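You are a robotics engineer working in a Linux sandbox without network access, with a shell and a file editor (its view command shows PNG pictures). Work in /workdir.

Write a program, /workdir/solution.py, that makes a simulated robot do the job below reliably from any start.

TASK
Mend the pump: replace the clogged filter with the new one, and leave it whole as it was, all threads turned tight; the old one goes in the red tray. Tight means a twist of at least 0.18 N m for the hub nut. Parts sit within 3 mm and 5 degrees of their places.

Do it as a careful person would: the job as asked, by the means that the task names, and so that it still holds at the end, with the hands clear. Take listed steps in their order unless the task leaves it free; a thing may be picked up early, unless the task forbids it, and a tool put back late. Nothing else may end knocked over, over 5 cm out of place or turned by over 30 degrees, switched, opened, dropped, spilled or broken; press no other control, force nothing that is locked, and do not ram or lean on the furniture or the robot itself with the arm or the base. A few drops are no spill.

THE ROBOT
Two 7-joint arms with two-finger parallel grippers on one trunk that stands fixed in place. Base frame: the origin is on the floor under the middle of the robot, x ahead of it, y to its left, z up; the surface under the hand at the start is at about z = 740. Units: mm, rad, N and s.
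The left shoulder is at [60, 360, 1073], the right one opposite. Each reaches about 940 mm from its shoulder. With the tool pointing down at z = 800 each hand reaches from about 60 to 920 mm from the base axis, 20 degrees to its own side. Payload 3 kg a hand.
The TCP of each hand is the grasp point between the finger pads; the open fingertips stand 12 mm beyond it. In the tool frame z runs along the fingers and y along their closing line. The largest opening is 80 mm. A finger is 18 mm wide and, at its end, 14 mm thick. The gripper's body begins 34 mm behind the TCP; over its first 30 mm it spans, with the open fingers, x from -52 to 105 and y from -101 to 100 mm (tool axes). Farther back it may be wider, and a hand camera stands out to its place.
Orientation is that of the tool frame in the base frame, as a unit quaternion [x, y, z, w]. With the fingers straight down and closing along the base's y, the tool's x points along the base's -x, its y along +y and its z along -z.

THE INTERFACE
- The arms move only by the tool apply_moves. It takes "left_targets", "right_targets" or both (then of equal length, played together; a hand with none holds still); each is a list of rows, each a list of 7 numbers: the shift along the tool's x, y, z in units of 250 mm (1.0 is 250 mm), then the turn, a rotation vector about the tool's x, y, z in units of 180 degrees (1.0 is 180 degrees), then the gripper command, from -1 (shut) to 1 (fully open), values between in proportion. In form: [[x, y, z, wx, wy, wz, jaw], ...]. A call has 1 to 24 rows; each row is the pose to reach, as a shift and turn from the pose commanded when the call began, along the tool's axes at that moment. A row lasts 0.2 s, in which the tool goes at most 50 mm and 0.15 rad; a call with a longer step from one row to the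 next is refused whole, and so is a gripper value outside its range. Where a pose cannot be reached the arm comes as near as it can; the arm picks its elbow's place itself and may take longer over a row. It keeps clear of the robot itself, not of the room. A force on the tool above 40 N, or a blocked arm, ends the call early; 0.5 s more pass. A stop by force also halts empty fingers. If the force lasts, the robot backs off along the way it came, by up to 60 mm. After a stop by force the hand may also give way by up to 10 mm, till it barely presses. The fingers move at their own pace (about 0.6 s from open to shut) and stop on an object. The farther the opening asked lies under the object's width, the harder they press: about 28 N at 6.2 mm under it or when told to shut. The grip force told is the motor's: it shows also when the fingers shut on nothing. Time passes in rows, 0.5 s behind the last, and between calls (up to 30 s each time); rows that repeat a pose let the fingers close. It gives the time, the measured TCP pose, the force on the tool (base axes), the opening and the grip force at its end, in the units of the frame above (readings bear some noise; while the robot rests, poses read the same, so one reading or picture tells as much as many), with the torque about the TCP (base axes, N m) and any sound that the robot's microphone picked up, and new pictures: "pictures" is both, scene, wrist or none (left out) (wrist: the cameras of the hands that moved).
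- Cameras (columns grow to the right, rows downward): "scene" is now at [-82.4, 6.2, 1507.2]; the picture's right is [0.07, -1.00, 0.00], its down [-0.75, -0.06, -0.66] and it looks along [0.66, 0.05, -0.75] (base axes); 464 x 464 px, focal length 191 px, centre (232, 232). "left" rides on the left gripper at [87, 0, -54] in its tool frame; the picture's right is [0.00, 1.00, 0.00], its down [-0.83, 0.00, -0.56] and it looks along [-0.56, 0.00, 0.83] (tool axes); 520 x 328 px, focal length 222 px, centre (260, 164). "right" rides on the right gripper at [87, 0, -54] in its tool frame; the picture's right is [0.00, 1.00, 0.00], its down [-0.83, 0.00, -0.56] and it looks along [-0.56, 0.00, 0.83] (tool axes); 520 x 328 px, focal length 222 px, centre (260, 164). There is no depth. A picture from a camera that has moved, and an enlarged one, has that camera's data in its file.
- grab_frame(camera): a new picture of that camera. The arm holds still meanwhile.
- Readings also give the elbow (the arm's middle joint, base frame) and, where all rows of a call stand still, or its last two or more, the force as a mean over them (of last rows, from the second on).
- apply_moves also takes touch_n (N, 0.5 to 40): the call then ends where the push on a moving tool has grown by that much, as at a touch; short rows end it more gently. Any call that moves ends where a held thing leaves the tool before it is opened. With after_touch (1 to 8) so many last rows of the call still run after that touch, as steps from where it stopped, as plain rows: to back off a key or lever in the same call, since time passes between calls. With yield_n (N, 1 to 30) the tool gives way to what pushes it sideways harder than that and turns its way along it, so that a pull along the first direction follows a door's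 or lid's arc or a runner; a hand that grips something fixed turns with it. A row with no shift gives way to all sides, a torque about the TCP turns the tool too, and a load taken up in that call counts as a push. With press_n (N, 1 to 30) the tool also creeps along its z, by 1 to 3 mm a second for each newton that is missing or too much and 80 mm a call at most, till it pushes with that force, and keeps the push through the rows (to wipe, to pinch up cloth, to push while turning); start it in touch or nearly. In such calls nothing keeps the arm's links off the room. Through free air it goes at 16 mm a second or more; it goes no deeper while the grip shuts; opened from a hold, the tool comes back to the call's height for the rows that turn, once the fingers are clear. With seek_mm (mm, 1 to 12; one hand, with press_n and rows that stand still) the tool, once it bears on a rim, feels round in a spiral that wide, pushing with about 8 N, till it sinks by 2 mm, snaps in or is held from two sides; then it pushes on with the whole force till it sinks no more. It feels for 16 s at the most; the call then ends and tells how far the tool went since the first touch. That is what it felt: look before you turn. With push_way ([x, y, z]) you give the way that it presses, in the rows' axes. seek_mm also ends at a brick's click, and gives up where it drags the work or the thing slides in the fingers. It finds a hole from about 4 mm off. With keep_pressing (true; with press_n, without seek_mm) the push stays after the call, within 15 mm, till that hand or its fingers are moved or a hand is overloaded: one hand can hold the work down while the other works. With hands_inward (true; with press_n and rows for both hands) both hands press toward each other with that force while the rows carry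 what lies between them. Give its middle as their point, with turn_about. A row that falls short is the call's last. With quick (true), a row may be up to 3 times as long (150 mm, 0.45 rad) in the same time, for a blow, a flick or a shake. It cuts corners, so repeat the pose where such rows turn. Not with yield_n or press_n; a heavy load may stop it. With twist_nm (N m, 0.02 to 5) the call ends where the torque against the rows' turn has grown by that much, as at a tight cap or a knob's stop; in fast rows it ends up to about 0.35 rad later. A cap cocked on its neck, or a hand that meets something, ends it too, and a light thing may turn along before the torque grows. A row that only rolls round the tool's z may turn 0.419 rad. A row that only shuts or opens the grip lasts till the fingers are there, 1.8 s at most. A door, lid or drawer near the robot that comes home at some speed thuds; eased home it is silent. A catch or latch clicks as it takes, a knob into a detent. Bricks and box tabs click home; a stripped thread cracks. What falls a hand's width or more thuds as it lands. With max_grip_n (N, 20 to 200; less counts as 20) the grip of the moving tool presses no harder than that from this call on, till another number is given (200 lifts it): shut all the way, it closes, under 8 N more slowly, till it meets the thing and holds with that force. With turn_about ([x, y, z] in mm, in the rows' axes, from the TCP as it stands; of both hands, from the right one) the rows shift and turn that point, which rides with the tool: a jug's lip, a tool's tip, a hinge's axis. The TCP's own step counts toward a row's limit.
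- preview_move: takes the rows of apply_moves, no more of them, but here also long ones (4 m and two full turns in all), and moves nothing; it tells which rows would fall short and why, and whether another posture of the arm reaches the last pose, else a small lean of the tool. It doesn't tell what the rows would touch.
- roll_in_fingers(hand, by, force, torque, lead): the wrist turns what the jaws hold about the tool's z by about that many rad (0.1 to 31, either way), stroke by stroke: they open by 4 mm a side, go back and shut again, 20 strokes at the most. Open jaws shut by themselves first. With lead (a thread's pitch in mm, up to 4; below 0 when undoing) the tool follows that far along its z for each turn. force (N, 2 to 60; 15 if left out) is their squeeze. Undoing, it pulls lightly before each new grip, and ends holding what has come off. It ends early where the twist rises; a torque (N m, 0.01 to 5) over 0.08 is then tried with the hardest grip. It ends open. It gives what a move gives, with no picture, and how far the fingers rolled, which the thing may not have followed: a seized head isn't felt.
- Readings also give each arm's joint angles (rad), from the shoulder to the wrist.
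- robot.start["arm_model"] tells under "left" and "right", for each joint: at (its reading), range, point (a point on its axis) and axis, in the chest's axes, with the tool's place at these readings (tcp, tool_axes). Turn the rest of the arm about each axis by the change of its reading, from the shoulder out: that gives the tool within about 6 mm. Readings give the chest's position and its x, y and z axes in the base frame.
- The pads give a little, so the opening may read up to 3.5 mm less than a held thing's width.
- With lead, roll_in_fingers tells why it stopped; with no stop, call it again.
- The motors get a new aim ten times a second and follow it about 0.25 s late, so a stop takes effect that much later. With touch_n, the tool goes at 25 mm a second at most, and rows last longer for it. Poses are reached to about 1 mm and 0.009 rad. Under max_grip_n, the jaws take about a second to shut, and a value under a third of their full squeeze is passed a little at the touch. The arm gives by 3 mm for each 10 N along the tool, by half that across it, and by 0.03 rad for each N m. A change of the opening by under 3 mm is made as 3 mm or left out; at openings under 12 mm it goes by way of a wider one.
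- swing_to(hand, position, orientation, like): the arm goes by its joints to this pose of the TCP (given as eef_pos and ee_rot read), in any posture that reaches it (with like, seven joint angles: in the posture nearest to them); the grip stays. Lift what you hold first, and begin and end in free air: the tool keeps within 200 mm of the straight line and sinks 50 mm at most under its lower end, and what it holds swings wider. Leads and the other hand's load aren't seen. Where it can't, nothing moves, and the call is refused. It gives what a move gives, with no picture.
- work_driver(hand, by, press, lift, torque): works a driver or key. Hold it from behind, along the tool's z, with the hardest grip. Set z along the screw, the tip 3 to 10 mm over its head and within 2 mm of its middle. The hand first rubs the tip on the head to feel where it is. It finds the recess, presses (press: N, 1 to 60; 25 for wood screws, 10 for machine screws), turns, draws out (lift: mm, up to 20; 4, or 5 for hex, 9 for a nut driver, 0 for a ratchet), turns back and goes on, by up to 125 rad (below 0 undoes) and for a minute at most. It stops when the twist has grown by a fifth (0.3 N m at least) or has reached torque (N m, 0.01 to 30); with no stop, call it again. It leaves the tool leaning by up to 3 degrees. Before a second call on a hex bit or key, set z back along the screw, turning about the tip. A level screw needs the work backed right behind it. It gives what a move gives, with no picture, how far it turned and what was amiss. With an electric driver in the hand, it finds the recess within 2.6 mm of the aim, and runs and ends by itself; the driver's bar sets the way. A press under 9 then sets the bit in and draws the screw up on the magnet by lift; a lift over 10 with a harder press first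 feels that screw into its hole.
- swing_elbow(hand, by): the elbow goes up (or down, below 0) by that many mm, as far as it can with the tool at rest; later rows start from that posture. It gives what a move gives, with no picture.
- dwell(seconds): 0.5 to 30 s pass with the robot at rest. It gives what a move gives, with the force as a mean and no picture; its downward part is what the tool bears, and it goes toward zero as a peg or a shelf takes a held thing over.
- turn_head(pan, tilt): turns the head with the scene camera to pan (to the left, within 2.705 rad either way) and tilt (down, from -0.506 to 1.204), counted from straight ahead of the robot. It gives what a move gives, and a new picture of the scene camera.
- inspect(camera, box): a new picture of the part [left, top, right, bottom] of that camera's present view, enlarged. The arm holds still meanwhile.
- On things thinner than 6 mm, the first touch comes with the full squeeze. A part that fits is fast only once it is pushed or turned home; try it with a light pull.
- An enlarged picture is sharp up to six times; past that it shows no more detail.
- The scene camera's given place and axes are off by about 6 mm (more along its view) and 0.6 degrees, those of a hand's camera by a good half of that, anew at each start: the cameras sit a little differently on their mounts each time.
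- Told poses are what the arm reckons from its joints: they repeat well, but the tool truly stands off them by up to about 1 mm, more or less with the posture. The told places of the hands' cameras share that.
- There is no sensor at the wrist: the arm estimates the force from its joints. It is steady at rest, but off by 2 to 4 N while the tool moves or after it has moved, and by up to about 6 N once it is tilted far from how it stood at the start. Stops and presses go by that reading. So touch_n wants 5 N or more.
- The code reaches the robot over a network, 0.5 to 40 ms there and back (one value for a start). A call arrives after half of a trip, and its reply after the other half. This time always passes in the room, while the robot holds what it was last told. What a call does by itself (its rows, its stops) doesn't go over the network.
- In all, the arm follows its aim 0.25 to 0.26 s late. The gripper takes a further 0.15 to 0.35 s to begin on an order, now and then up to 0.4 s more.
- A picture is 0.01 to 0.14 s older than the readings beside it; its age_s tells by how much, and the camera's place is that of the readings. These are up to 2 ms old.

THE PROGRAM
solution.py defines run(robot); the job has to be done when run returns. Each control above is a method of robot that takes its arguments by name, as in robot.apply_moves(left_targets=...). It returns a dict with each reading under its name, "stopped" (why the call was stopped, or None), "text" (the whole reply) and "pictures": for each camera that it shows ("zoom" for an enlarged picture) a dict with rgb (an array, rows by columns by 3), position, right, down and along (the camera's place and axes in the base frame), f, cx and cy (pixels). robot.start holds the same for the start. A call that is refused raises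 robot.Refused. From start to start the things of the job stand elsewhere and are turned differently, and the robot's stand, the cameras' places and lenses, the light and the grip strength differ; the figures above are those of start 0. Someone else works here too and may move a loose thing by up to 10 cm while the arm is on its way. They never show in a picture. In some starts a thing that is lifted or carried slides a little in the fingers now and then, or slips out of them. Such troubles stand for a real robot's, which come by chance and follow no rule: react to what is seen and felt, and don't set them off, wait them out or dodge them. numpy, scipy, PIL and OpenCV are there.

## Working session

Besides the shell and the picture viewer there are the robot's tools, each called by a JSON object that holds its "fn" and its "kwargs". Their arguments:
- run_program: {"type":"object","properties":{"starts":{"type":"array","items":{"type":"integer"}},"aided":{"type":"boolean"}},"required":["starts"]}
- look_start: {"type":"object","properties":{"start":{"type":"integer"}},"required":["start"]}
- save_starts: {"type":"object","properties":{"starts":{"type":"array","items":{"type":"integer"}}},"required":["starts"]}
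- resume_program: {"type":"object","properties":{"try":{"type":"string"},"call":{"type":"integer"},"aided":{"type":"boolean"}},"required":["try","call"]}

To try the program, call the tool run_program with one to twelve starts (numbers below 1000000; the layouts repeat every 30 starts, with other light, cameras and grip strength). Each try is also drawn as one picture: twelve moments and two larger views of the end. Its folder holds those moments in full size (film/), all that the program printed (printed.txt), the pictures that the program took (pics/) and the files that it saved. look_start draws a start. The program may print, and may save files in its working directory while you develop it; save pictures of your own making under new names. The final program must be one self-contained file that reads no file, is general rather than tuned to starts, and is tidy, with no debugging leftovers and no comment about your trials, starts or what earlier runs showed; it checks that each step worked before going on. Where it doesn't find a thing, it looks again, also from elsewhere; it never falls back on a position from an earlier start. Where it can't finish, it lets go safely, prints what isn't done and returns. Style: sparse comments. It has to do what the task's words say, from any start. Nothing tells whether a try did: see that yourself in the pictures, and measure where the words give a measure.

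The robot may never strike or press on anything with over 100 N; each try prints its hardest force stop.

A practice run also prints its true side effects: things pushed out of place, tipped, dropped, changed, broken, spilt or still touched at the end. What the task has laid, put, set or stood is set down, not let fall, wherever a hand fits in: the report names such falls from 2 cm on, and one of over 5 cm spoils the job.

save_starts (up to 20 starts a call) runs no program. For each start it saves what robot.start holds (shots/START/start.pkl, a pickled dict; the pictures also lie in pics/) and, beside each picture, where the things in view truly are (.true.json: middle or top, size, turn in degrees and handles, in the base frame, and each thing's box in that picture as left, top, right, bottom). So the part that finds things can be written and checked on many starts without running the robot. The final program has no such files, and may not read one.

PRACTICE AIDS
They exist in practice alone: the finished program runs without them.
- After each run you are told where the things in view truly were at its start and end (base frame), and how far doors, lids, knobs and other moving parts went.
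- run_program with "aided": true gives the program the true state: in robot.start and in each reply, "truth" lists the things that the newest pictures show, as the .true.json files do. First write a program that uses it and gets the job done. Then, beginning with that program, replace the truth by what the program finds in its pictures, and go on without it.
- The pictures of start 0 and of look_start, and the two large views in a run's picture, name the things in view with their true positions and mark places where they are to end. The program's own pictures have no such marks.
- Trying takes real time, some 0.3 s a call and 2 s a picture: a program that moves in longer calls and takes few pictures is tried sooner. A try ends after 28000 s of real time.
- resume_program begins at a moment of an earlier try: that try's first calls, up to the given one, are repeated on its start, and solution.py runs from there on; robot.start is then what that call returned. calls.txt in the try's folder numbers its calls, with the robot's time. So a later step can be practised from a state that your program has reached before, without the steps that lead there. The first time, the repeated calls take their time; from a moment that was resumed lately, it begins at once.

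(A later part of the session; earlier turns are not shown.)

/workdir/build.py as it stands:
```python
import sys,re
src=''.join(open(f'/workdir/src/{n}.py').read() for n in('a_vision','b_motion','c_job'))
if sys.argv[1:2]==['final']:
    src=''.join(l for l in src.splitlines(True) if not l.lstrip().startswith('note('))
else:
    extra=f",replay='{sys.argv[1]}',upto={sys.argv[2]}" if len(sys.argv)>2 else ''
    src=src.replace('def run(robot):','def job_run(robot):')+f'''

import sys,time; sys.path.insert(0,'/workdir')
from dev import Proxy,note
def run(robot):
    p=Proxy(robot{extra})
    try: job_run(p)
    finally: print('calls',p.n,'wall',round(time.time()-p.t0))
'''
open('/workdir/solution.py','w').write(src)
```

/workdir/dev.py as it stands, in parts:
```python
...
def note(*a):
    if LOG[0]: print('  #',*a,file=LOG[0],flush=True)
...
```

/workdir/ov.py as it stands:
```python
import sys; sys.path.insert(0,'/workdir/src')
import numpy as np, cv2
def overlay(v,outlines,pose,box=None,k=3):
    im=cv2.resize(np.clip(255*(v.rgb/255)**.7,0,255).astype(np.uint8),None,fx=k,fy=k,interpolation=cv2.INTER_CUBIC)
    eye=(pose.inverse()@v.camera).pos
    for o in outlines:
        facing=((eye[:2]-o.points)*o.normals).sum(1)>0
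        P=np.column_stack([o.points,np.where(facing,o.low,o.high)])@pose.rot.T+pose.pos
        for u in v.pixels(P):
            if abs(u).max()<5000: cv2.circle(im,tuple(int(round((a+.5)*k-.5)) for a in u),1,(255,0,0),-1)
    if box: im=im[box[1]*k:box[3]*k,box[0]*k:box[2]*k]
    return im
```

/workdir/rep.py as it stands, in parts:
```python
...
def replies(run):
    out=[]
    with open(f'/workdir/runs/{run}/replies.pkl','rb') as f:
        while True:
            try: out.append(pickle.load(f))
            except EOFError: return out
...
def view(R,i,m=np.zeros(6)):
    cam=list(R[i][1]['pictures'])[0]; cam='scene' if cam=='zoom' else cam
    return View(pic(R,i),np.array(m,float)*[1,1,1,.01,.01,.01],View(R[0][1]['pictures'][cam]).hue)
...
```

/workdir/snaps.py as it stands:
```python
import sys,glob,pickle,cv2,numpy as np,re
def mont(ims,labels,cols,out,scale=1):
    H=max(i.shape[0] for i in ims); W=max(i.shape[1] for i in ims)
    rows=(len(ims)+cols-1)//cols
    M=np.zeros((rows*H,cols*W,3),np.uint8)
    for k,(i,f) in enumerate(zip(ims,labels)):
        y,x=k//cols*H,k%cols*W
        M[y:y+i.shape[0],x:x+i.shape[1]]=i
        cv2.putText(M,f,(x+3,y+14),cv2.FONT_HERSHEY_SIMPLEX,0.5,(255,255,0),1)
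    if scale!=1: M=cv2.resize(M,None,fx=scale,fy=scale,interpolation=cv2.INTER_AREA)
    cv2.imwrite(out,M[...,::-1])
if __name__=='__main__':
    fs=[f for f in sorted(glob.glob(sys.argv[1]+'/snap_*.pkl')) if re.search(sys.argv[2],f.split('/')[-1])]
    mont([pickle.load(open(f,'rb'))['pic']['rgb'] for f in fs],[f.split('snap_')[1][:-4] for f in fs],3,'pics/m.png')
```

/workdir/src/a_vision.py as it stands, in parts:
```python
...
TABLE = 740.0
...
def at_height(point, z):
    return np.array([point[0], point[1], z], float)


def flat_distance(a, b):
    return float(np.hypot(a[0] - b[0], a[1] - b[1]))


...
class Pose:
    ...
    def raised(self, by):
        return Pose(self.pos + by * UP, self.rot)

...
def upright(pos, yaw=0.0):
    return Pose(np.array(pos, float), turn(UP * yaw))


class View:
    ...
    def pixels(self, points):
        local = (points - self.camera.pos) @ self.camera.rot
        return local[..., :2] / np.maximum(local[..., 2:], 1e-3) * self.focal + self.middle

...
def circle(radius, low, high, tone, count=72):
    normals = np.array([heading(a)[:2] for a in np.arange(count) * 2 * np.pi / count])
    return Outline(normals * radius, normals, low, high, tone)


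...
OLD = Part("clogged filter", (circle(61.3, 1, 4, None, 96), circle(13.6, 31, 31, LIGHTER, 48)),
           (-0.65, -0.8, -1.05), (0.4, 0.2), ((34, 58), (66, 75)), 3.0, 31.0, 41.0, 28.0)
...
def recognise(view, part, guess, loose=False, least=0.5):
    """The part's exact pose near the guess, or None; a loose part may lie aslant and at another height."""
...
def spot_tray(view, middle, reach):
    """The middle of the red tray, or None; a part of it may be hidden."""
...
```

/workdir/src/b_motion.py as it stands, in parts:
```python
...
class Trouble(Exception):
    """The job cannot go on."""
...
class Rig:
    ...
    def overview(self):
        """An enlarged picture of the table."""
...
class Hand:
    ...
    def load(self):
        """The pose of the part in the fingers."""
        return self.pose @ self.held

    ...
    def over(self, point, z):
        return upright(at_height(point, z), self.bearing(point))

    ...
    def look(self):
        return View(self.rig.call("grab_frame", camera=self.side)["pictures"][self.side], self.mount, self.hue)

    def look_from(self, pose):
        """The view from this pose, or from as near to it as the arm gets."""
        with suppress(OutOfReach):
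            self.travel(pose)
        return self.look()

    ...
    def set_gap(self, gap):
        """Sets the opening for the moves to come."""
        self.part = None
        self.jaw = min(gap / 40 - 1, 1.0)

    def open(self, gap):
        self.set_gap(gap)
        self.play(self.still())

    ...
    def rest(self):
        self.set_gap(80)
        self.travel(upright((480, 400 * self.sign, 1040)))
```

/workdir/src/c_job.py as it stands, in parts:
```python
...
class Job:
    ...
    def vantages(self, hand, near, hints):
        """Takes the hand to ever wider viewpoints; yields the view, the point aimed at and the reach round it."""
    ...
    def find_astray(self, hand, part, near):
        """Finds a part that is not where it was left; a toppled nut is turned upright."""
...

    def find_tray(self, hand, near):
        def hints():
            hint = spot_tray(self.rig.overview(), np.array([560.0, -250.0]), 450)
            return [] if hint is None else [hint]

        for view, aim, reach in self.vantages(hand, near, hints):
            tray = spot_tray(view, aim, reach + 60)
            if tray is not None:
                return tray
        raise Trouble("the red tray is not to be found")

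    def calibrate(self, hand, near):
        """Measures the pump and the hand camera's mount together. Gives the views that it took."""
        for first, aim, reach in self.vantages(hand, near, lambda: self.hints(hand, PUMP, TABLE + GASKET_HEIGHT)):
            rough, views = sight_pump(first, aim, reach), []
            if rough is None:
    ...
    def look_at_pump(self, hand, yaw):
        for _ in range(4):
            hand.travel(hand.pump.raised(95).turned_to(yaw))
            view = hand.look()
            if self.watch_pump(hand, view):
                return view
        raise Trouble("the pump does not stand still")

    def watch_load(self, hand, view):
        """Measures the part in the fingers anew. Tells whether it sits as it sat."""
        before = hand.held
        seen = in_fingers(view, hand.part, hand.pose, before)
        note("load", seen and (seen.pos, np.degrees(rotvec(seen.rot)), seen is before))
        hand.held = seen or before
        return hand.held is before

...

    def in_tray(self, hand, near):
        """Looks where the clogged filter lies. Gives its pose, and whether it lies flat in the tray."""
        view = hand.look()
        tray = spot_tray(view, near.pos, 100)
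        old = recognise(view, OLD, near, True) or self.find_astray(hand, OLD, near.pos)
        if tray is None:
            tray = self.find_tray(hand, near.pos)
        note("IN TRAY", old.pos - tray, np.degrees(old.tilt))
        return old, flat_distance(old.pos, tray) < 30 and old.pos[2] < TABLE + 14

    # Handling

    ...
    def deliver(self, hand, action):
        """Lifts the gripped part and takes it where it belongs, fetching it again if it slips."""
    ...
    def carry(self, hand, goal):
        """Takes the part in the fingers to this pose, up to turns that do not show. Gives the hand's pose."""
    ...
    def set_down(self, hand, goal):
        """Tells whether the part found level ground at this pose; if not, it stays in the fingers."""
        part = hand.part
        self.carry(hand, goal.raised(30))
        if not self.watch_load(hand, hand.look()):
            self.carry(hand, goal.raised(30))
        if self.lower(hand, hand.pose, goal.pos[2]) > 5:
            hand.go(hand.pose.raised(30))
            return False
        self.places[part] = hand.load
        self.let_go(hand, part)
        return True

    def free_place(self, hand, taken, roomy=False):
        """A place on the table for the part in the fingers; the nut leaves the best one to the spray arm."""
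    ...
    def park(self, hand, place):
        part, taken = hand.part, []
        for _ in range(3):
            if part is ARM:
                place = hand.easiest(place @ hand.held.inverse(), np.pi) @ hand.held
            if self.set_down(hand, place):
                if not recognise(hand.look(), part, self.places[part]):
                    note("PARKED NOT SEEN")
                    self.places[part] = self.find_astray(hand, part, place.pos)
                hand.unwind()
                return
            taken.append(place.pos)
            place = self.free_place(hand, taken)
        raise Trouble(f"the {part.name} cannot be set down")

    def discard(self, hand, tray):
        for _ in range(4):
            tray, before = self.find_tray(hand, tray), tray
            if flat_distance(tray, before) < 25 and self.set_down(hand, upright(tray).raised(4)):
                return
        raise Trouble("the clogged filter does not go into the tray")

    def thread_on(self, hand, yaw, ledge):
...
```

```bash
cd /workdir && cat src/a_vision.py
```

```text
"""Replace the dishwasher pump's clogged filter. Units: mm, rad, N."""
from contextlib import suppress
from dataclasses import dataclass, field
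from functools import partial
from itertools import product

import cv2
import numpy as np
from scipy.ndimage import gaussian_filter1d
from scipy.spatial.transform import Rotation

UP = np.array([0.0, 0.0, 1.0])
DOWN = np.diag([-1.0, 1.0, -1.0])
TABLE = 740.0

# Heights over the pump's gasket.
FILTER_SEAT, COLLAR_TOP, SHOULDER, THREAD_START, STUD_TOP = -7.0, 27.0, 46.0, 53.5, 61.0
GASKET_HEIGHT = 61.0
PITCH = 1.25


def turn(vector):
    return Rotation.from_rotvec(vector).as_matrix()


def rotvec(matrix):
    return Rotation.from_matrix(matrix).as_rotvec()


def wrap(angle, period=2 * np.pi):
    return (angle + period / 2) % period - period / 2


def heading(angle):
    return np.array([np.cos(angle), np.sin(angle), 0.0])


def lean(axis):
    """The shortest turn that takes the vertical to this axis."""
    across = np.cross(UP, axis)
    sine = np.linalg.norm(across)
    return turn(across * np.arctan2(sine, axis[2]) / max(sine, 1e-9))


def at_height(point, z):
    return np.array([point[0], point[1], z], float)


def flat_distance(a, b):
    return float(np.hypot(a[0] - b[0], a[1] - b[1]))


@dataclass
class Pose:
    pos: np.ndarray
    rot: np.ndarray = field(default_factory=lambda: np.eye(3))

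    def __matmul__(self, other):
        return Pose(self.pos + self.rot @ other.pos, self.rot @ other.rot)

    def inverse(self):
        return Pose(-self.rot.T @ self.pos, self.rot.T)

    def nudged(self, change):
        return self @ Pose(change[:3], turn(change[3:]))

    def raised(self, by):
        return Pose(self.pos + by * UP, self.rot)

    def along(self, by):
        return Pose(self.pos + by * self.axis, self.rot)

    def pitched(self, by):
        return Pose(self.pos, self.rot @ turn((0, by, 0)))

    def turned_to(self, yaw):
        return Pose(self.pos, lean(self.axis) @ turn(UP * yaw))

    @property
    def axis(self):
        return self.rot[:, 2]

    @property
    def tilt(self):
        return float(np.arccos(np.clip(self.rot[2, 2], -1, 1)))

    @property
    def yaw(self):
        level = lean(self.axis).T @ self.rot
        return float(np.arctan2(level[1, 0], level[0, 0]))


def upright(pos, yaw=0.0):
    return Pose(np.array(pos, float), turn(UP * yaw))


class View:
    """A picture; mount is its camera's error in its own axes, and hue the wood's as that camera sees it."""

    def __init__(self, picture, mount=np.zeros(6), hue=None):
        self.rgb = picture["rgb"].astype(np.float32)
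        axes = np.array([picture["right"], picture["down"], picture["along"]], float).T
        self.camera = Pose(np.array(picture["position"], float), axes).nudged(mount)
        self.focal = picture["f"]
        self.middle = np.array([picture["cx"], picture["cy"]]) - 0.5
        self.hue = self.table_hue() if hue is None else hue

    def pixels(self, points):
        local = (points - self.camera.pos) @ self.camera.rot
        return local[..., :2] / np.maximum(local[..., 2:], 1e-3) * self.focal + self.middle

    def colours(self, points):
        """The colours seen at a grid of points; NaN outside the picture."""
        pixels = np.clip(self.pixels(points), -9, 9999).astype(np.float32)
        return cv2.remap(self.rgb, pixels, None, cv2.INTER_LINEAR, borderValue=(np.nan,) * 3)

    def table_hue(self):
        """The commonest warm hue on the table."""
        x, y = np.mgrid[300:800:12.0, -500:500:12.0]
        logs = np.log(self.colours(np.stack([x, y, np.full_like(x, TABLE)], -1)) + 4).reshape(-1, 3)
        hues = (logs - logs.mean(1, keepdims=True))[np.nan_to_num(logs[:, 0] - logs[:, 2]) > 0.16]
        if not len(hues):
            return np.array([0.24, 0.04, -0.28])
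        alike = np.linalg.norm(hues[::5, None] - hues, axis=-1) < 0.07
        return hues[alike[alike.sum(1).argmax()]].mean(0)

    def wood(self):
        """The table's log colour in this picture."""
        logs = np.log(self.rgb[::4, ::4].reshape(-1, 3) + 4)
        light = logs.mean(1)
        wooden = np.linalg.norm(logs - light[:, None] - self.hue, axis=1) < 0.08
        return self.hue + np.percentile(light[wooden] if wooden.sum() > 50 else light, 60)


class Plan:
    """A view laid onto a level plane, as log colour against the table's wood."""

    def __init__(self, view, middle, reach, z, step=2.0):
        self.step = step
        ticks = np.arange(-reach, reach + step, step)
        x, y = np.meshgrid(middle[0] + ticks, middle[1] + ticks, indexing="ij")
        self.points = np.stack([x, y, np.full_like(x, z)], -1)
        logs = np.log(view.colours(self.points) + 4)
        self.seen = np.isfinite(logs).all(-1)
        self.tint = np.where(self.seen[..., None], logs - view.wood(), 0).astype(np.float32)

    def likeness(self, tint, spread):
        """How near the colours are to this one; spread is for brightness and for hue."""
        off = self.tint - np.float32(tint)
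        light = off.mean(-1)
        hue = np.linalg.norm(off - light[..., None], axis=-1)
        return np.exp(-0.5 * ((light / spread[0]) ** 2 + (hue / spread[1]) ** 2)) * self.seen

    def bare(self):
        return self.likeness((0, 0, 0), (0.25, 0.09)) > 0.3

    def distances(self, point):
        return np.linalg.norm(self.points[..., :2] - point[:2], axis=-1)

    def stencil(self, reach):
        ticks = np.arange(-np.ceil(reach / self.step), np.ceil(reach / self.step) + 1) * self.step
        return np.meshgrid(ticks, ticks, indexing="ij")

    @staticmethod
    def contrast(image, inside, outside):
        kernel = inside / max(inside.sum(), 1) - outside / max(outside.sum(), 1)
        return cv2.filter2D(image.astype(np.float32), -1, kernel.astype(np.float32),
                            borderType=cv2.BORDER_CONSTANT)

    def round_score(self, image, high, low):
        """How far one ring stands out from another, in most directions."""
        x, y = self.stencil(max(high + low))
        radius = np.hypot(x, y)
        sector = np.floor(np.arctan2(y, x) / (np.pi / 4)) % 8
        scores = [self.contrast(image, (sector == k) & (radius >= high[0]) & (radius <= high[1]),
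                                (sector == k) & (radius >= low[0]) & (radius <= low[1]))
                  for k in range(8)]
        return np.sort(scores, axis=0)[1:6].mean(0)

    def peaks(self, score, least, count):
        score = score.copy()
        found = []
        for _ in range(count):
            cell = np.unravel_index(score.argmax(), score.shape)
            if score[cell] < least:
                break
            found.append(self.points[cell])
            score[self.distances(self.points[cell]) < 30] = -1
        return found


@dataclass
class Outline:
    """A wall's ground plan between two heights; its tone (RGB weights) rises along the normals."""
    points: np.ndarray
    normals: np.ndarray
    low: float
    high: float
    tone: tuple = None


def circle(radius, low, high, tone, count=72):
    normals = np.array([heading(a)[:2] for a in np.arange(count) * 2 * np.pi / count])
    return Outline(normals * radius, normals, low, high, tone)


def blade(tone):
    along = np.arange(28.0, 136.0, 4.0)
    side = np.column_stack([along, 17.3 - 0.0443 * along])
    signs = [(1, 1), (1, -1), (-1, 1), (-1, -1)]
    return Outline(np.vstack([side * s for s in signs]),
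                   np.vstack([np.tile((0.0, s[1]), (len(side), 1)) for s in signs]), 1.4, 12.3, tone)


LIGHTER, DARKER, WARMER = (0.34, 0.33, 0.33), (-0.34, -0.33, -0.33), (0.7, 0.0, -0.7)


@dataclass(frozen=True, eq=False)
class Part:
    """A part's frame lies in the middle of its underside, with z along its bore.

    From afar, it shows as a ring of its tint at the height of its face, beside a ring of another colour.
    It is gripped across its width, with the TCP at the height hold. It looks the same after a turn by period.
    """
    name: str
    outlines: tuple
    tint: tuple
    spread: tuple
    rings: tuple
    face: float
    height: float = 0.0
    width: float = 0.0
    hold: float = 0.0
    period: float = 0.0


PUMP = Part("pump", (circle(78.8, 0, 0, LIGHTER, 120), circle(72.3, 0, 0, DARKER, 120)),
            (), (), ((65, 70.5), (73.5, 78)), 0.0)
NUT = Part("hub nut", (circle(16.1, 3.5, 19, LIGHTER), circle(4.2, 19, 19, LIGHTER, 24)),
           (-1.5, -1.3, -1.0), (0.6, 0.35), ((7, 15), (22, 30)), 11.0, 19.0, 33.0, 14.0)
UPENDED_NUT = (circle(16.1, 0, 15.5, LIGHTER), NUT.outlines[1])
ARM = Part("spray arm", (blade(WARMER), circle(8.6, 19, 19, LIGHTER, 48), circle(20.9, 0, 19, WARMER, 48)),
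           (-0.7, -0.25, 0.35), (0.5, 0.25), ((11, 19), (1, 7)), 19.0, 19.0, 42.0, 14.0, np.pi)
NEW = Part("new filter", (circle(61.3, 1, 4, (0, 0, -1), 96), circle(13.6, 31, 31, LIGHTER, 48)),
           (-0.1, 0.1, 0.45), (0.4, 0.2), ((34, 58), (66, 75)), 3.0, 31.0, 41.0, 28.0, np.pi / 3)
OLD = Part("clogged filter", (circle(61.3, 1, 4, None, 96), circle(13.6, 31, 31, LIGHTER, 48)),
           (-0.65, -0.8, -1.05), (0.4, 0.2), ((34, 58), (66, 75)), 3.0, 31.0, 41.0, 28.0)


def trace(view, outline, pose, window):
    """Looks across an outline for its edge. Gives rows of: ray (3), point (2), normal (2), height."""
    eye = (pose.inverse() @ view.camera).pos
    facing = ((eye[:2] - outline.points) * outline.normals).sum(1) > 0
    heights = np.where(facing, outline.low, outline.high)
    pixel = np.linalg.norm(eye) / view.focal
    step = pixel / 4
    half = int(window / step) + 6
    base = np.column_stack([outline.points, heights]) @ pose.rot.T + pose.pos
    across = outline.normals @ pose.rot[:, :2].T * step
    colours = view.colours(base[:, None] + across[:, None] * np.arange(-half, half + 1)[:, None])
    seen = np.isfinite(colours).all((1, 2))
    slopes = gaussian_filter1d(np.nan_to_num(colours), 2.5, axis=1, order=1, mode="nearest") * 4
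    slopes = slopes @ outline.tone if outline.tone else np.linalg.norm(slopes, axis=-1) / 1.7
    peak = (slopes * (1 - 0.5 * np.linspace(-1, 1, 2 * half + 1) ** 2))[:, 2:-2].argmax(1) + 2
    rows = np.arange(len(peak))
    peak += np.sign(slopes[rows, peak + 1] - slopes[rows, peak - 1]).astype(int) * (
        np.maximum(slopes[rows, peak + 1], slopes[rows, peak - 1]) > slopes[rows, peak])
    before, top, after = (slopes[rows, peak + k] for k in (-1, 0, 1))
    shift = np.clip(0.5 * (after - before) / np.maximum(2 * top - before - after, 1e-6), -1, 1)
    rays = (base + across * (peak + shift - half)[:, None] - view.camera.pos) @ view.camera.rot
    marks = np.column_stack([rays, outline.points, outline.normals, heights])
    return marks[seen & (top > 3.5)], int(seen.sum())


def misfit(marks, camera, pose):
    eye = pose.inverse() @ camera
    rays = marks[:, :3] @ eye.rot.T
    hits = eye.pos[:2] + rays[:, :2] * ((marks[:, 7] - eye.pos[2]) / rays[:, 2])[:, None]
    return ((hits - marks[:, 3:5]) * marks[:, 5:7]).sum(1)


def fit(views, outlines, guess, play, mount_play=(0,) * 6, windows=(6, 4, 2.5, 1.5), sightings=None):
    """Fits a pose, and the camera's mount if that has play, to the edges in the views.

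    The edges are first sought at each view's own sighting, if there are any.
    Gives the pose, the mount's change and, for each outline, the share of it that was found.
    """
    scale = np.array([*play, *mount_play], float)
    free = np.flatnonzero(scale)
    cameras = [view.camera for view in views]
    state = np.zeros(12)

    def misfits(at):
        pose = guess.nudged(at[:6] * scale[:6])
        eyes = [camera.nudged(at[6:] * scale[6:]) for camera in cameras]
        return [misfit(marks, eyes[i], pose) for i, marks, _ in traced]

    for window in windows:
        for view, camera in zip(views, cameras):
            view.camera = camera.nudged(state[6:] * scale[6:])
        poses = sightings or [guess.nudged(state[:6] * scale[:6])] * len(views)
        traced = [(i, *trace(view, outline, poses[i], 2.5 if sightings else window))
                  for outline in outlines for i, view in enumerate(views)]
        sightings = None
        for softness in (window / 2, window / 4, window / 4, window / 5):
            errors = np.concatenate(misfits(state))
            slopes = np.column_stack([(np.concatenate(misfits(state + 1e-3 * np.eye(12)[k])) - errors) / 1e-3
                                      for k in free])
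            weighted = slopes.T / (1 + (errors / softness) ** 2) ** 2
            state[free] -= np.linalg.solve(weighted @ slopes + np.eye(len(free)), weighted @ errors + state[free])
    for view, camera in zip(views, cameras):
        view.camera = camera
    tolerance = max(0.7, 0.9 * np.linalg.norm(cameras[0].pos - guess.pos) / views[0].focal)
    near = np.reshape([(abs(e) < tolerance).sum() for e in misfits(state)], (len(outlines), -1)).sum(1)
    seen = np.reshape([count for _, _, count in traced], (len(outlines), -1)).sum(1)
    return guess.nudged(state[:6] * scale[:6]), state[6:] * scale[6:], near / np.maximum(seen, 20)


def with_ribs(view, pose):
    """The filter's pose with its x along a rib; the ribs are warmer than its bluish plate."""
    eye = (pose.inverse() @ view.camera).pos
    angles = np.arctan2(eye[1], eye[0]) + np.radians(np.arange(-90, 90, 0.5))
    spokes = np.array([heading(a) for a in angles])
    points = spokes[:, None] * np.arange(30.0, 53.0, 0.5)[:, None] + 3.5 * UP
    warmth = np.nan_to_num(view.colours(points @ pose.rot.T + pose.pos)).mean(1) @ WARMER
    lines = (gaussian_filter1d(warmth, 3) - gaussian_filter1d(warmth, 12)).reshape(3, -1).mean(0)
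    return pose.nudged(np.array([0, 0, 0, 0, 0, wrap(angles[lines.argmax()], np.pi / 3)]))


def with_blades(view, pose):
    """The spray arm's pose with its x along the blades."""
    angles = np.radians(np.arange(180.0))
    spokes = np.array([heading(a) for a in angles])
    points = spokes[:, None] * np.r_[-130:-40:3.0, 40:130:3.0][:, None] + 10 * UP
    logs = np.log(view.colours(points @ pose.rot.T + pose.pos) + 4) - view.wood()
    seen = np.isfinite(logs).all(-1)
    blue = np.nan_to_num(logs[..., 2] - logs[..., 0]) > 0.8
    score = gaussian_filter1d(blue.sum(1) / np.maximum(seen.sum(1), 10), 4, mode="wrap")
    return pose.nudged(np.array([0, 0, 0, 0, 0, wrap(angles[score.argmax()], np.pi)]))


def spot(view, part, middle, reach, foot, count=4):
    """Rough poses of things that look like the part, with its underside at this height."""
    plan = Plan(view, middle, reach + 80, foot + part.face)
    image = plan.likeness(part.tint, part.spread) if part.tint else plan.tint.mean(-1)
    score = np.where(plan.distances(middle) < reach, plan.round_score(image, *part.rings), -1)
    return [upright(at_height(point, foot)) for point in plan.peaks(score, 0.15, count)]


def recognise(view, part, guess, loose=False, least=0.5):
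    """The part's exact pose near the guess, or None; a loose part may lie aslant and at another height."""
    if part is ARM:
        guess = with_blades(view, guess)
    play = (8, 8, 6 * loose, 0.15 * loose, 0.15 * loose, 0.1 * (part is ARM))
    pose, _, shares = fit([view], part.outlines, guess, play, windows=(8, 6, 4, 2.5, 1.5))
    if shares[:2].min() < least:
        return None
    return with_ribs(view, pose) if part is NEW else pose


def sight_pump(view, middle, reach):
    """The pump's pose as an uncalibrated camera sees it, or None."""
    guesses = [guess for foot in TABLE + GASKET_HEIGHT + np.arange(-24, 25, 6)
               for guess in spot(view, PUMP, middle, reach, foot, 1)]
    fits = [fit([view], PUMP.outlines, guess, (8, 8, 6, 0.01, 0.01, 0)) for guess in guesses]
    pose, _, shares = max(fits, key=lambda entry: entry[2].min(), default=(None, None, [0]))
    return pose if min(shares) > 0.45 else None


def measure_pump(views, near):
    """The pump's pose and the error of the camera's mount, from views on several sides; or None."""
    seen = [(view, sight_pump(view, near, 45)) for view in views]
    seen = [pair for pair in seen if pair[1]]
    if len(seen) < 4:
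        return None
    views, sightings = zip(*seen)
    pump, change, shares = fit(views, PUMP.outlines, upright(at_height(near, TABLE + GASKET_HEIGHT)),
                               (10, 10, 0.7, 0, 0, 0), (3, 3, 6, 0.007, 0.007, 0.007), (30, 4, 2.5, 1.5), sightings)
    note("measure", len(seen), pump.pos, change * [1, 1, 1, 100, 100, 100], shares)
    return (pump, change) if shares.min() > 0.55 else None


def on_spindle(view, part, guess):
    """The pose of a part whose bore is round the spindle, or None."""
    if part is ARM:
        guess = with_blades(view, guess)
    outlines = part.outlines[:1] + part.outlines[2:]
    pose, _, shares = fit([view], outlines, guess, (0.3, 0.3, 6, 0.02, 0.02, 0.1 * (part is ARM)))
    note("spindle", part.name, pose.pos, shares)
    if shares[0] < 0.4:
        return None
    return with_ribs(view, pose) if part is NEW else pose


def in_fingers(view, part, tool, held):
    """The part's pose in the tool, or None; small changes are within the error of the fit."""
    play = (3, 1.5, 3, 0.02, 0.1, 0.05 * (part is ARM))
    slides = [(0, 0, 0)] + [(x, z, pitch) for x in (0, -5, 5) for z in (0, -6) for pitch in (0, -0.2, 0.2, -0.45, 0.45)]
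    fits = []
    for x, z, pitch in slides:
        guess = tool @ Pose(np.array([x, 0, z], float), turn((0, pitch, 0))) @ held
        if part is ARM:
            guess = with_blades(view, guess)
        pose, _, shares = fit([view], part.outlines, guess, play, windows=(5, 3, 2, 1.2))
        fits.append((min(shares[0] / 0.5, shares[1] / 0.7), pose))
        if fits[0][0] > 1:
            break
    quality, pose = max(fits, key=lambda entry: entry[0])
    if quality < 0.7:
        return None
    seen = tool.inverse() @ (with_ribs(view, pose) if part is NEW else pose)
    change = held.inverse() @ seen
    same = np.hypot(*change.pos[:2]) < 1.2 and abs(change.pos[2]) < 1.8 and max(change.tilt, abs(change.yaw)) < 0.03
    return held if same else seen


def dark_lumps(view, near, reach, z):
    """The middles, at this height, of the dark patches near a point that are about as large as the nut."""
    plan = Plan(view, near, reach + 45, z, 1.0)
    _, _, stats, centres = cv2.connectedComponentsWithStats((plan.tint.mean(-1) < -0.8).astype(np.uint8))
    middles = [plan.points[0, 0] + (row, column, 0)
               for (column, row), area in zip(centres[1:], stats[1:, cv2.CC_STAT_AREA]) if 450 < area < 2100]
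    return [middle for middle in middles if flat_distance(middle, near) < reach]


def lie_of_nut(view, near):
    """The pose of a nut that stands near this point on either face, or lies with a face to the camera; or None."""
    eye = view.camera.pos - near
    level = [heading(np.arctan2(eye[1], eye[0]) + aside) for aside in (-0.6, -0.3, 0, 0.3, 0.6)]
    fits = []
    for size, axes in ((NUT.height, [UP]), (NUT.width, level)):
        for middle, axis in product(dark_lumps(view, near, 25, TABLE + size / 2), axes):
            guess = Pose(middle, lean(axis)).along(-NUT.height / 2)
            for outlines, flip in ((NUT.outlines, upright((0, 0, 0))), (UPENDED_NUT, Pose(NUT.height * UP, DOWN))):
                pose, _, shares = fit([view], outlines, guess, (3, 3, 3, 0.1, 0.1, 0))
                fits.append((shares.min(), pose @ flip))
    quality, pose = max(fits, key=lambda entry: entry[0], default=(0, None))
    note("lie", round(quality, 2), pose and pose.pos, pose and round(np.degrees(pose.tilt)), np.sort([entry[0] for entry in fits])[::-1][:6])
    return pose if quality > 0.62 else None


def spot_tray(view, middle, reach):
    """The middle of the red tray, or None; a part of it may be hidden."""
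    plan = Plan(view, middle, reach + 130, TABLE + 22, 3.0)
    red = plan.tint[..., 0] - plan.tint[..., 1] > 0.55
    image = red.astype(float) - plan.bare()
    x, y = plan.stencil(145)
    scores = []
    for angle in np.radians(np.arange(0, 90, 5)):
        out = np.maximum(abs(x * np.cos(angle) + y * np.sin(angle)), abs(y * np.cos(angle) - x * np.sin(angle)))
        scores.append(plan.contrast(image, (out > 62) & (out < 85), (out > 85) & (out < 105)))
    score = np.where(plan.distances(middle) < reach, np.max(scores, axis=0), -1)
    found = plan.peaks(score, 0.7, 1)
    return at_height(found[0], TABLE) if found else None


def off_pump(points, pump):
    """How far points lie, seen from above, from the pump, whose motor and blades run along its x."""
    x, y, _ = np.moveaxis(abs((points - pump.pos) @ pump.rot), -1, 0)
    return np.minimum(np.hypot(x, y) - 85, np.hypot(np.maximum(x - 125, 0), y) - 30)


def bare_place(view, pump, shoulder, length, margin, taken):
    """The best pose on bare table for a thing of this length, with about this margin round it; or None."""
    plan = Plan(view, pump.pos, 600, TABLE, 4.0)
    bare = cv2.morphologyEx(plan.bare().astype(np.uint8), cv2.MORPH_CLOSE, np.ones((2, 2), np.uint8))
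    away, reach = off_pump(plan.points, pump), plan.distances(shoulder)
    bare[away < 0] = 0
    for point in taken:
        bare[plan.distances(point) < 30] = 0
    room = cv2.distanceTransform(bare, cv2.DIST_L2, 5) * plan.step
    ahead, side = plan.points[..., 0], plan.points[..., 1] * np.sign(shoulder[1])
    allowed = (reach > 310) & (reach < 740) & (ahead < pump.pos[0]) & (side > -180) & (side < 490)
    cost = 0.08 * away + 0.8 * np.maximum(350 - reach, 0) + 0.1 * np.maximum(-side, 0)

    def least_along(image, span, yaw):
        x, y = plan.stencil(span / 2)
        line = (abs(y * np.cos(yaw) - x * np.sin(yaw)) < plan.step) & (np.hypot(x, y) <= span / 2)
        return cv2.erode(image, line.astype(np.uint8))

    options = []
    for yaw in np.radians(np.arange(0, 180, 15)):
        for_part = least_along(room, length, yaw)
        for_gripper = least_along(away, 130, yaw + np.pi / 2) - 45
        score = np.minimum(for_part, margin) + 0.5 * np.minimum(for_gripper, 110) - cost
        score[~allowed | (for_part < 0.58 * margin) | (for_gripper < 15)] = -np.inf
        cell = np.unravel_index(score.argmax(), score.shape)
        options.append((score[cell], yaw, cell))
    score, yaw, cell = max(options)
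    return upright(plan.points[cell], yaw) if np.isfinite(score) else None
```

```bash
cd /workdir && cat dev.py && cat rep.py && cat ttray.py && ls runs | tail -40
```

```text
import sys,time,pickle,os,traceback,numpy as np
np.set_printoptions(precision=2,suppress=True,linewidth=200)
LOG=[None]
def note(*a):
    if LOG[0]: print('  #',*a,file=LOG[0],flush=True)
SHORT={'hub nut':'N','blue spray arm':'A','new filter':'F','clogged filter':'O','dishwasher pump':'P','red tray':'T','spare part board':'B','pump leaflet':'L'}
class Proxy:
    def __init__(s,robot,replay=None,upto=0,calls=900,wall=2700):
        s.r=robot; s.Refused=robot.Refused; s.n=0; s.t0=time.time(); s.calls=calls; s.wall=wall; s.upto=upto; s.truth={}
        LOG[0]=open('log.txt','w'); s.out=open('replies.pkl','wb')
        s.old=open(f'/workdir/runs/{replay}/replies.pkl','rb') if replay else None
        s.start=pickle.load(s.old)[1] if replay else robot.start
        pickle.dump(('start',s.start),s.out); s.hand='right'; s.changes(s.start)
    def changes(s,r):
        o=[]
        for t in r.get('truth') or []:
            if t['name'] not in SHORT: continue
            v=f"{SHORT[t['name']]}{[int(c) for c in t['centre']]} y{t.get('yaw',0):.0f} t{t.get('tilt',0)} f{t['foot_top_z'][0]:.0f}".replace(', ',',')
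            if s.truth.get(t['name'])!=v: s.truth[t['name']]=v; o.append(v)
        if o: print('  TRUE',' '.join(o),file=LOG[0],flush=True)
    def __getattr__(s,name):
        def f(**kw):
            s.n+=1
            if s.n>s.calls or time.time()-s.t0>s.wall: raise RuntimeError('budget')
            if s.n<=s.upto:
                nm,r=pickle.load(s.old); assert nm==name,(s.n,nm,name)
            else: r=getattr(s.r,name)(**kw)
            pickle.dump((name,r),s.out); s.out.flush()
            if 'left_targets' in kw or kw.get('camera')=='left' or kw.get('hand')=='left': s.hand='left'
            elif 'right_targets' in kw or kw.get('camera')=='right' or kw.get('hand')=='right': s.hand='right'
            h=s.hand; st=[x.name for x in traceback.extract_stack()[:-1] if x.filename.endswith('solution.py') and x.name not in('run','call','play','<lambda>','<genexpr>','deliver','move','job_run')]
            rows=kw.get(h+'_targets'); opt={k:v for k,v in kw.items() if not k.endswith('targets') and k!='camera'}
            ex=[f'{k}={v}' for k,v in r.items() if not k.startswith(('left_','right_','chest','head','text','pictures','truth','time_s','stopped','left joints','right joints','stops so far'))]
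            if name in('grab_frame','inspect'): print(s.n,name,kw.get('camera'),'>'.join(st[-3:]),file=LOG[0],flush=True)
            else: print(s.n,r.get('time_s'),'>'.join(st[-3:]),h[0],len(rows) if rows else name,opt or '',r.get(h+'_eef_pos'),'q3,7',r[h+'_joint angles'][2],r[h+'_joint angles'][6],'F',r.get(h+'_contact_force'),'Tz',r[h+'_wrist_torque'][2],'g',r.get(h+'_finger_gap'),(r.get('stopped') or '')[:60],*[e[:200] for e in ex],file=LOG[0],flush=True)
            s.changes(r)
            return r
        return f
import pickle,sys,numpy as np
def replies(run):
    out=[]
    with open(f'/workdir/runs/{run}/replies.pkl','rb') as f:
        while True:
            try: out.append(pickle.load(f))
            except EOFError: return out
sys.path.insert(0,'/workdir/src')
import a_vision
a_vision.note=lambda *a: None
from a_vision import *
from ov import overlay
from snaps import mont
np.set_printoptions(precision=2,suppress=True,linewidth=170)
def pic(R,i): return list(R[i][1]['pictures'].values())[0]
def view(R,i,m=np.zeros(6)):
    cam=list(R[i][1]['pictures'])[0]; cam='scene' if cam=='zoom' else cam
    return View(pic(R,i),np.array(m,float)*[1,1,1,.01,.01,.01],View(R[0][1]['pictures'][cam]).hue)
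def tool(R,i,h): r=R[i][1]; return Pose(np.array(r[h+'_eef_pos'],float),Rotation.from_quat(r[h+'_ee_rot']).as_matrix()@DOWN)
import sys,glob
from rep import *
import re
for d in sorted(glob.glob('runs/019_*')+glob.glob('runs/020_*')):
    run=d[5:]; L=open(d+'/log.txt').read().split('\n')
    k=[int(l.split()[0]) for l in L[:[i for i,l in enumerate(L+['remove_filter>go']) if 'remove_filter>go' in l][0]] if 'grab_frame right find_tray' in l]
    if not k: continue
    R=replies(run); m=[l for l in L if '# measure' in l][0]; M=[float(x) for x in re.findall(r'\[([^\]]*)\]',m)[1].split()]
    T=[t for t in R[k[-1]][1]['truth'] if t['name']=='red tray'][0]; c=np.array(T['centre'])
    s=spot_tray(view(R,k[-1],M),c,190)
    print(run,len(k),(s-c)[:2],T['size'],end=' | ')
016_start2
016_start3
016_start4
017_start1
017_start4
017_start5
017_start6
017_start7
017_start8
018_start1
018_start10
018_start11
018_start12
018_start13
018_start5
018_start7
018_start9
019_start11
019_start13
019_start14
019_start15
019_start16
019_start17
020_start18
020_start19
020_start20
020_start21
020_start22
020_start23
020_start24
020_start25
020_start26
020_start27
020_start28
020_start29
021_start21
022_start21
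023_start21
024_start21
025_start21
```

```bash
cd /workdir && cat > ttray2.py <<'E'
import sys,glob,re
from rep import *
ims=[]
for run in ['020_start23','020_start24','020_start28','020_start29','019_start13','020_start26']:
    d='runs/'+run; L=open(d+'/log.txt').read().split('\n')
    k=[int(l.split()[0]) for l in L[:[i for i,l in enumerate(L+['remove_filter>go']) if 'remove_filter>go' in l][0]] if 'grab_frame right find_tray' in l]
    R=replies(run); m=[l for l in L if '# measure' in l][0]; M=[float(x) for x in re.findall(r'\[([^\]]*)\]',m)[1].split()]
    T=[t for t in R[k[-1]][1]['truth'] if t['name']=='red tray'][0]; c=np.array(T['centre'])
    v=view(R,k[-1],M); s=spot_tray(v,c,190)
    print(run,len(k),c,(s-c)[:2],T['size'],v.camera.pos)
    im=v.rgb.astype(np.uint8).copy()
    for p,col in((s,(0,255,0)),(c,(0,0,255))):
        q=v.pixels(at_height(p,762)); cv2.circle(im,(int(q[0]),int(q[1])),3,col,-1)
    ims.append(im)
from PIL import Image
Image.fromarray(np.vstack([np.hstack(ims[:3]),np.hstack(ims[3:])])).save('t.png')
E
python3 ttray2.py
```

```text
020_start23 2 [ 697. -376.  752.] [-11.  -2.] [170.0, 170.0, 25.0] [ 391.59 -321.02 1078.13]
020_start24 1 [ 524. -239.  752.] [ 7. 10.] [170.0, 170.0, 25.0] [ 421.84  -95.64 1079.46]
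020_start28 1 [ 661. -265.  752.] [-2. 13.] [170.0, 170.0, 25.0] [ 427.92  -93.51 1072.33]
020_start29 1 [ 641. -423.  752.] [-2.  1.] [170.0, 170.0, 25.0] [ 498.24 -409.57 1010.42]
019_start13 1 [ 570. -273.  752.] [-2.  1.] [170.0, 170.0, 25.0] [ 442.27 -269.21 1016.23]
020_start26 2 [ 665. -271.  752.] [-5.  1.] [170.0, 170.0, 25.0] [ 392.49 -315.05 1075.58]
```

View /workdir/t.png

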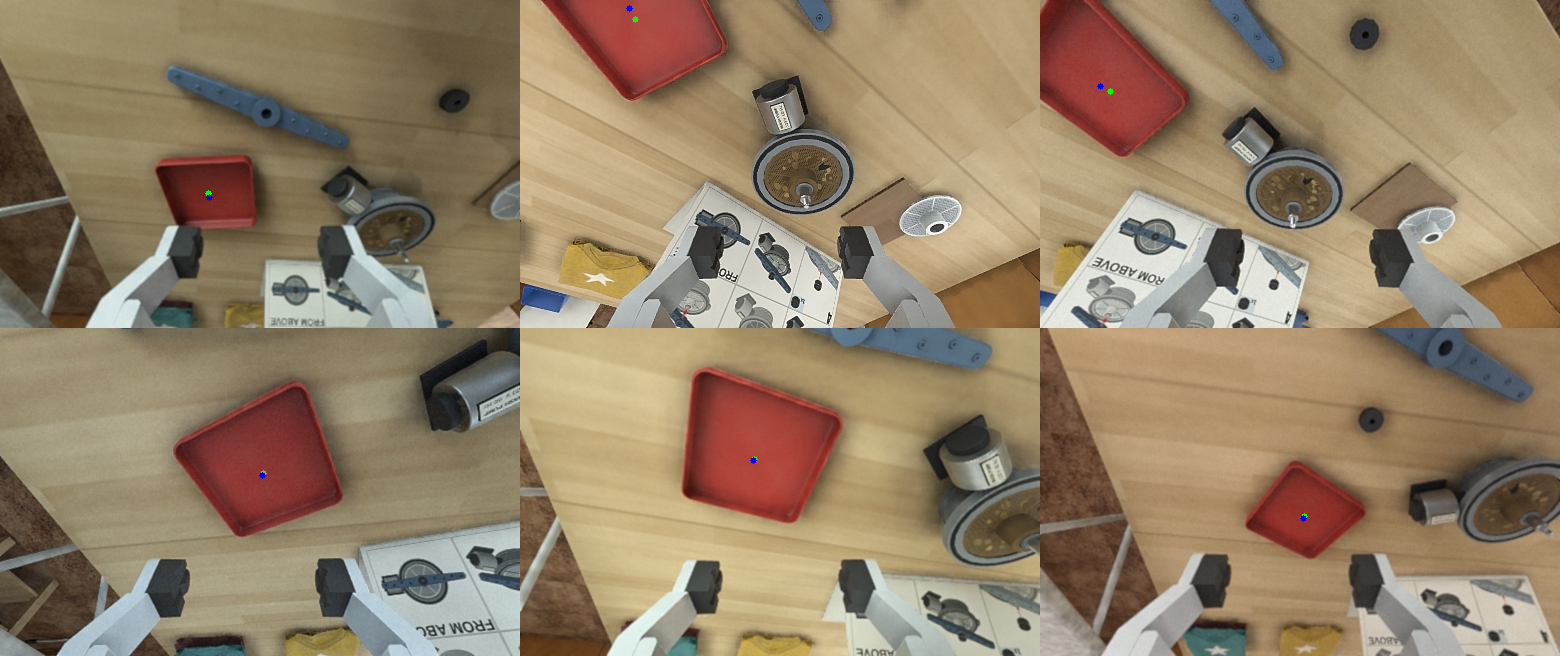

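```bash
cd /workdir && cp -r src keep/src_025 && python3 - <<'E'
p='src/c_job.py'; s=open(p).read()
def rep(a,b):
    global s
    assert s.count(a)==1,a
    s=s.replace(a,b)
rep('''    def find_tray(self, hand, near):
        def hints():
            hint = spot_tray(self.rig.overview(), np.array([560.0, -250.0]), 450)
            return [] if hint is None else [hint]

        for view, aim, reach in self.vantages(hand, near, hints):
            tray = spot_tray(view, aim, reach + 60)
            if tray is not None:
                return tray
        raise Trouble("the red tray is not to be found")
''','''    def find_tray(self, hand, near):
        """The tray's middle, measured from right above it. A filter in the fingers would hide it."""
        def hints():
            hint = spot_tray(self.rig.overview(), np.array([560.0, -250.0]), 450)
            return [] if hint is None else [hint]

        hand.set_gap(80)
        for view, aim, reach in self.vantages(hand, near, hints):
            rough = spot_tray(view, aim, reach + 60)
            tray = None if rough is None else spot_tray(hand.look_from(hand.over(rough, 930)), rough, 45)
            if tray is not None:
                note("tray", rough, tray)
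                return tray
        raise Trouble("the red tray is not to be found")
''')
rep('''    def in_tray(self, hand, near):
        """Looks where the clogged filter lies. Gives its pose, and whether it lies flat in the tray."""
        view = hand.look()
        tray = spot_tray(view, near.pos, 100)
        old = recognise(view, OLD, near, True) or self.find_astray(hand, OLD, near.pos)
        if tray is None:
            tray = self.find_tray(hand, near.pos)
        note("IN TRAY", old.pos - tray, np.degrees(old.tilt))
        return old, flat_distance(old.pos, tray) < 30 and old.pos[2] < TABLE + 14

''','')
rep('''    def discard(self, hand, tray):
        for _ in range(4):
            tray, before = self.find_tray(hand, tray), tray
            if flat_distance(tray, before) < 25 and self.set_down(hand, upright(tray).raised(4)):
                return
        raise Trouble("the clogged filter does not go into the tray")
''','''    def discard(self, hand, tray):
        """Sets the clogged filter into the tray, or on the table if it meets the rim."""
        if not self.set_down(hand, upright(tray).raised(4)):
            note("RIM", hand.load.pos)
            self.park(hand, self.free_place(hand, [], True))
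''')
rep('''        for _ in range(3):
            self.deliver(hand, lambda: self.discard(hand, tray))
            old, inside = self.in_tray(hand, self.places[OLD])
            if inside:
                hand.rest()
''','''        for _ in range(4):
            self.deliver(hand, lambda: self.discard(hand, tray))
            old = self.places[OLD]
            old = recognise(hand.look(), OLD, old, True) or self.find_astray(hand, OLD, old.pos)
            tray = self.find_tray(hand, tray)
            note("IN TRAY", old.pos - tray, np.degrees(old.tilt))
            if flat_distance(old.pos, tray) < 30 and old.pos[2] < TABLE + 14:
                hand.rest()
''')
open(p,'w').write(s)
E
grep -n "find_tray\|in_tray" src/c_job.py; grep -n -B3 -A25 "remove_filter>go" runs/020_start29/log.txt | cut -c1-190 | head -120
```

```text
92:    def find_tray(self, hand, near):
484:        tray = self.find_tray(hand, None)
496:            tray = self.find_tray(hand, tray)
136-97 158.4 pick_off_pump>grip>shut r 1  [521.3, -101.6, 830.6] q3,7 0.454 -0.049 F [-0.6, -0.1, 1.0] Tz 0.03 g 38.5 
137-  TRUE O[522,-101,810] y-65 t0 f794
138-  # grip clogged filter [  0.38   0.   -36.02] (array([  0.38,   0.  , -36.02]), array([  -0.21,    0.34, -110.49]))
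139:98 160.2 remove_filter>go r 6  [521.3, -101.4, 841.9] q3,7 0.471 -0.066 F [-0.2, 0.3, -4.1] Tz -0.11 g 38.5 
140-  TRUE O[522,-101,821] y-65 t0 f805
141-99 161.3 remove_filter>open r 1  [521.3, -101.4, 842.0] q3,7 0.471 -0.066 F [-0.3, 0.2, -3.6] Tz -0.12 g 63.4 
142-  TRUE O[522,-101,810] y-65 t0 f794
143-100 162.4 look_at_pump>travel>go r 3  [521.1, -100.7, 896.3] q3,7 0.539 -0.147 F [-0.7, 0.6, -3.7] Tz -0.06 g 63.4 
144-101 grab_frame right pick>look_at_pump>look
145-  # pump [ 521.69 -100.64  801.48]
146-  # spindle clogged filter [ 521.63 -100.69  798.77] [0.64]
147-  # pick clogged filter [ 521.48 -100.78  800.48] (array([ 521.63, -100.69,  798.77]), array([  0.59, -64.08]))
148-102 163.9 grip>travel>go r 5  [521.9, -100.0, 848.5] q3,7 0.478 -0.072 F [-0.4, -1.8, 1.0] Tz 0.05 g 63.4 
149-103 166.5 pick>grip>feel r 10 {'touch_n': 7.0} [522.7, -100.2, 829.7] q3,7 0.447 -0.047 F [-0.6, -0.1, -0.2] Tz 0.11 g 63.4 
150-104 168.1 pick>grip>shut r 1  [522.6, -100.3, 829.7] q3,7 0.449 -0.047 F [-0.6, -0.1, -0.3] Tz 0.12 g 38.5 
151-  # grip clogged filter [ -0.82   0.   -30.94] (array([ -0.82,   0.  , -30.94]), array([  -0.08,    0.05, -110.49]))
152-105 171.4 remove_filter>lift>go r 14  [522.6, -100.4, 905.7] q3,7 0.539 -0.161 F [1.2, -1.2, -3.0] Tz -0.19 g 38.5 
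153-  TRUE O[522,-101,885] y-65 t0 f870
154-106 173.9 vantages>travel>go r 9  [581.3, -417.9, 908.6] q3,7 0.206 0.049 F [0.9, -0.4, -1.4] Tz 0.06 g 38.5 
155-  TRUE O[581,-418,888] y-118 t0 f872
156-107 grab_frame right find_tray>vantages>look
157-108 175.3 vantages>travel>go r 4  [581.9, -417.6, 1000.0] q3,7 0.209 0.005 F [-1.7, -2.3, -3.5] Tz 0.01 g 38.5 
158-  TRUE O[581,-418,980] y-118 t0 f964
159-109 grab_frame right find_tray>vantages>look
160-110 inspect scene aims>hints>overview
161-111 176.4 vantages>travel>go r 2  [582.0, -433.6, 959.0] q3,7 0.19 0.007 F [0.7, 0.1, 0.1] Tz -0.04 g 38.5 
162-  TRUE O[581,-433,939] y-119 t0 f922
163-112 grab_frame right find_tray>vantages>look
164-  TRUE O[581,-433,939] y-119 t0 f923
```

```bash
cd /workdir && python3 - <<'E'
p='src/c_job.py'; s=open(p).read()
a='''        self.carry(hand, goal.raised(30))
        if not self.watch_load(hand, hand.look()):
            self.carry(hand, goal.raised(30))
'''
assert s.count(a)==1
s=s.replace(a,a.replace('30','38'))
open(p,'w').write(s)
E
python3 build.py && python3 -c "import ast;ast.parse(open('solution.py').read())"
```

```text
(no output)
```

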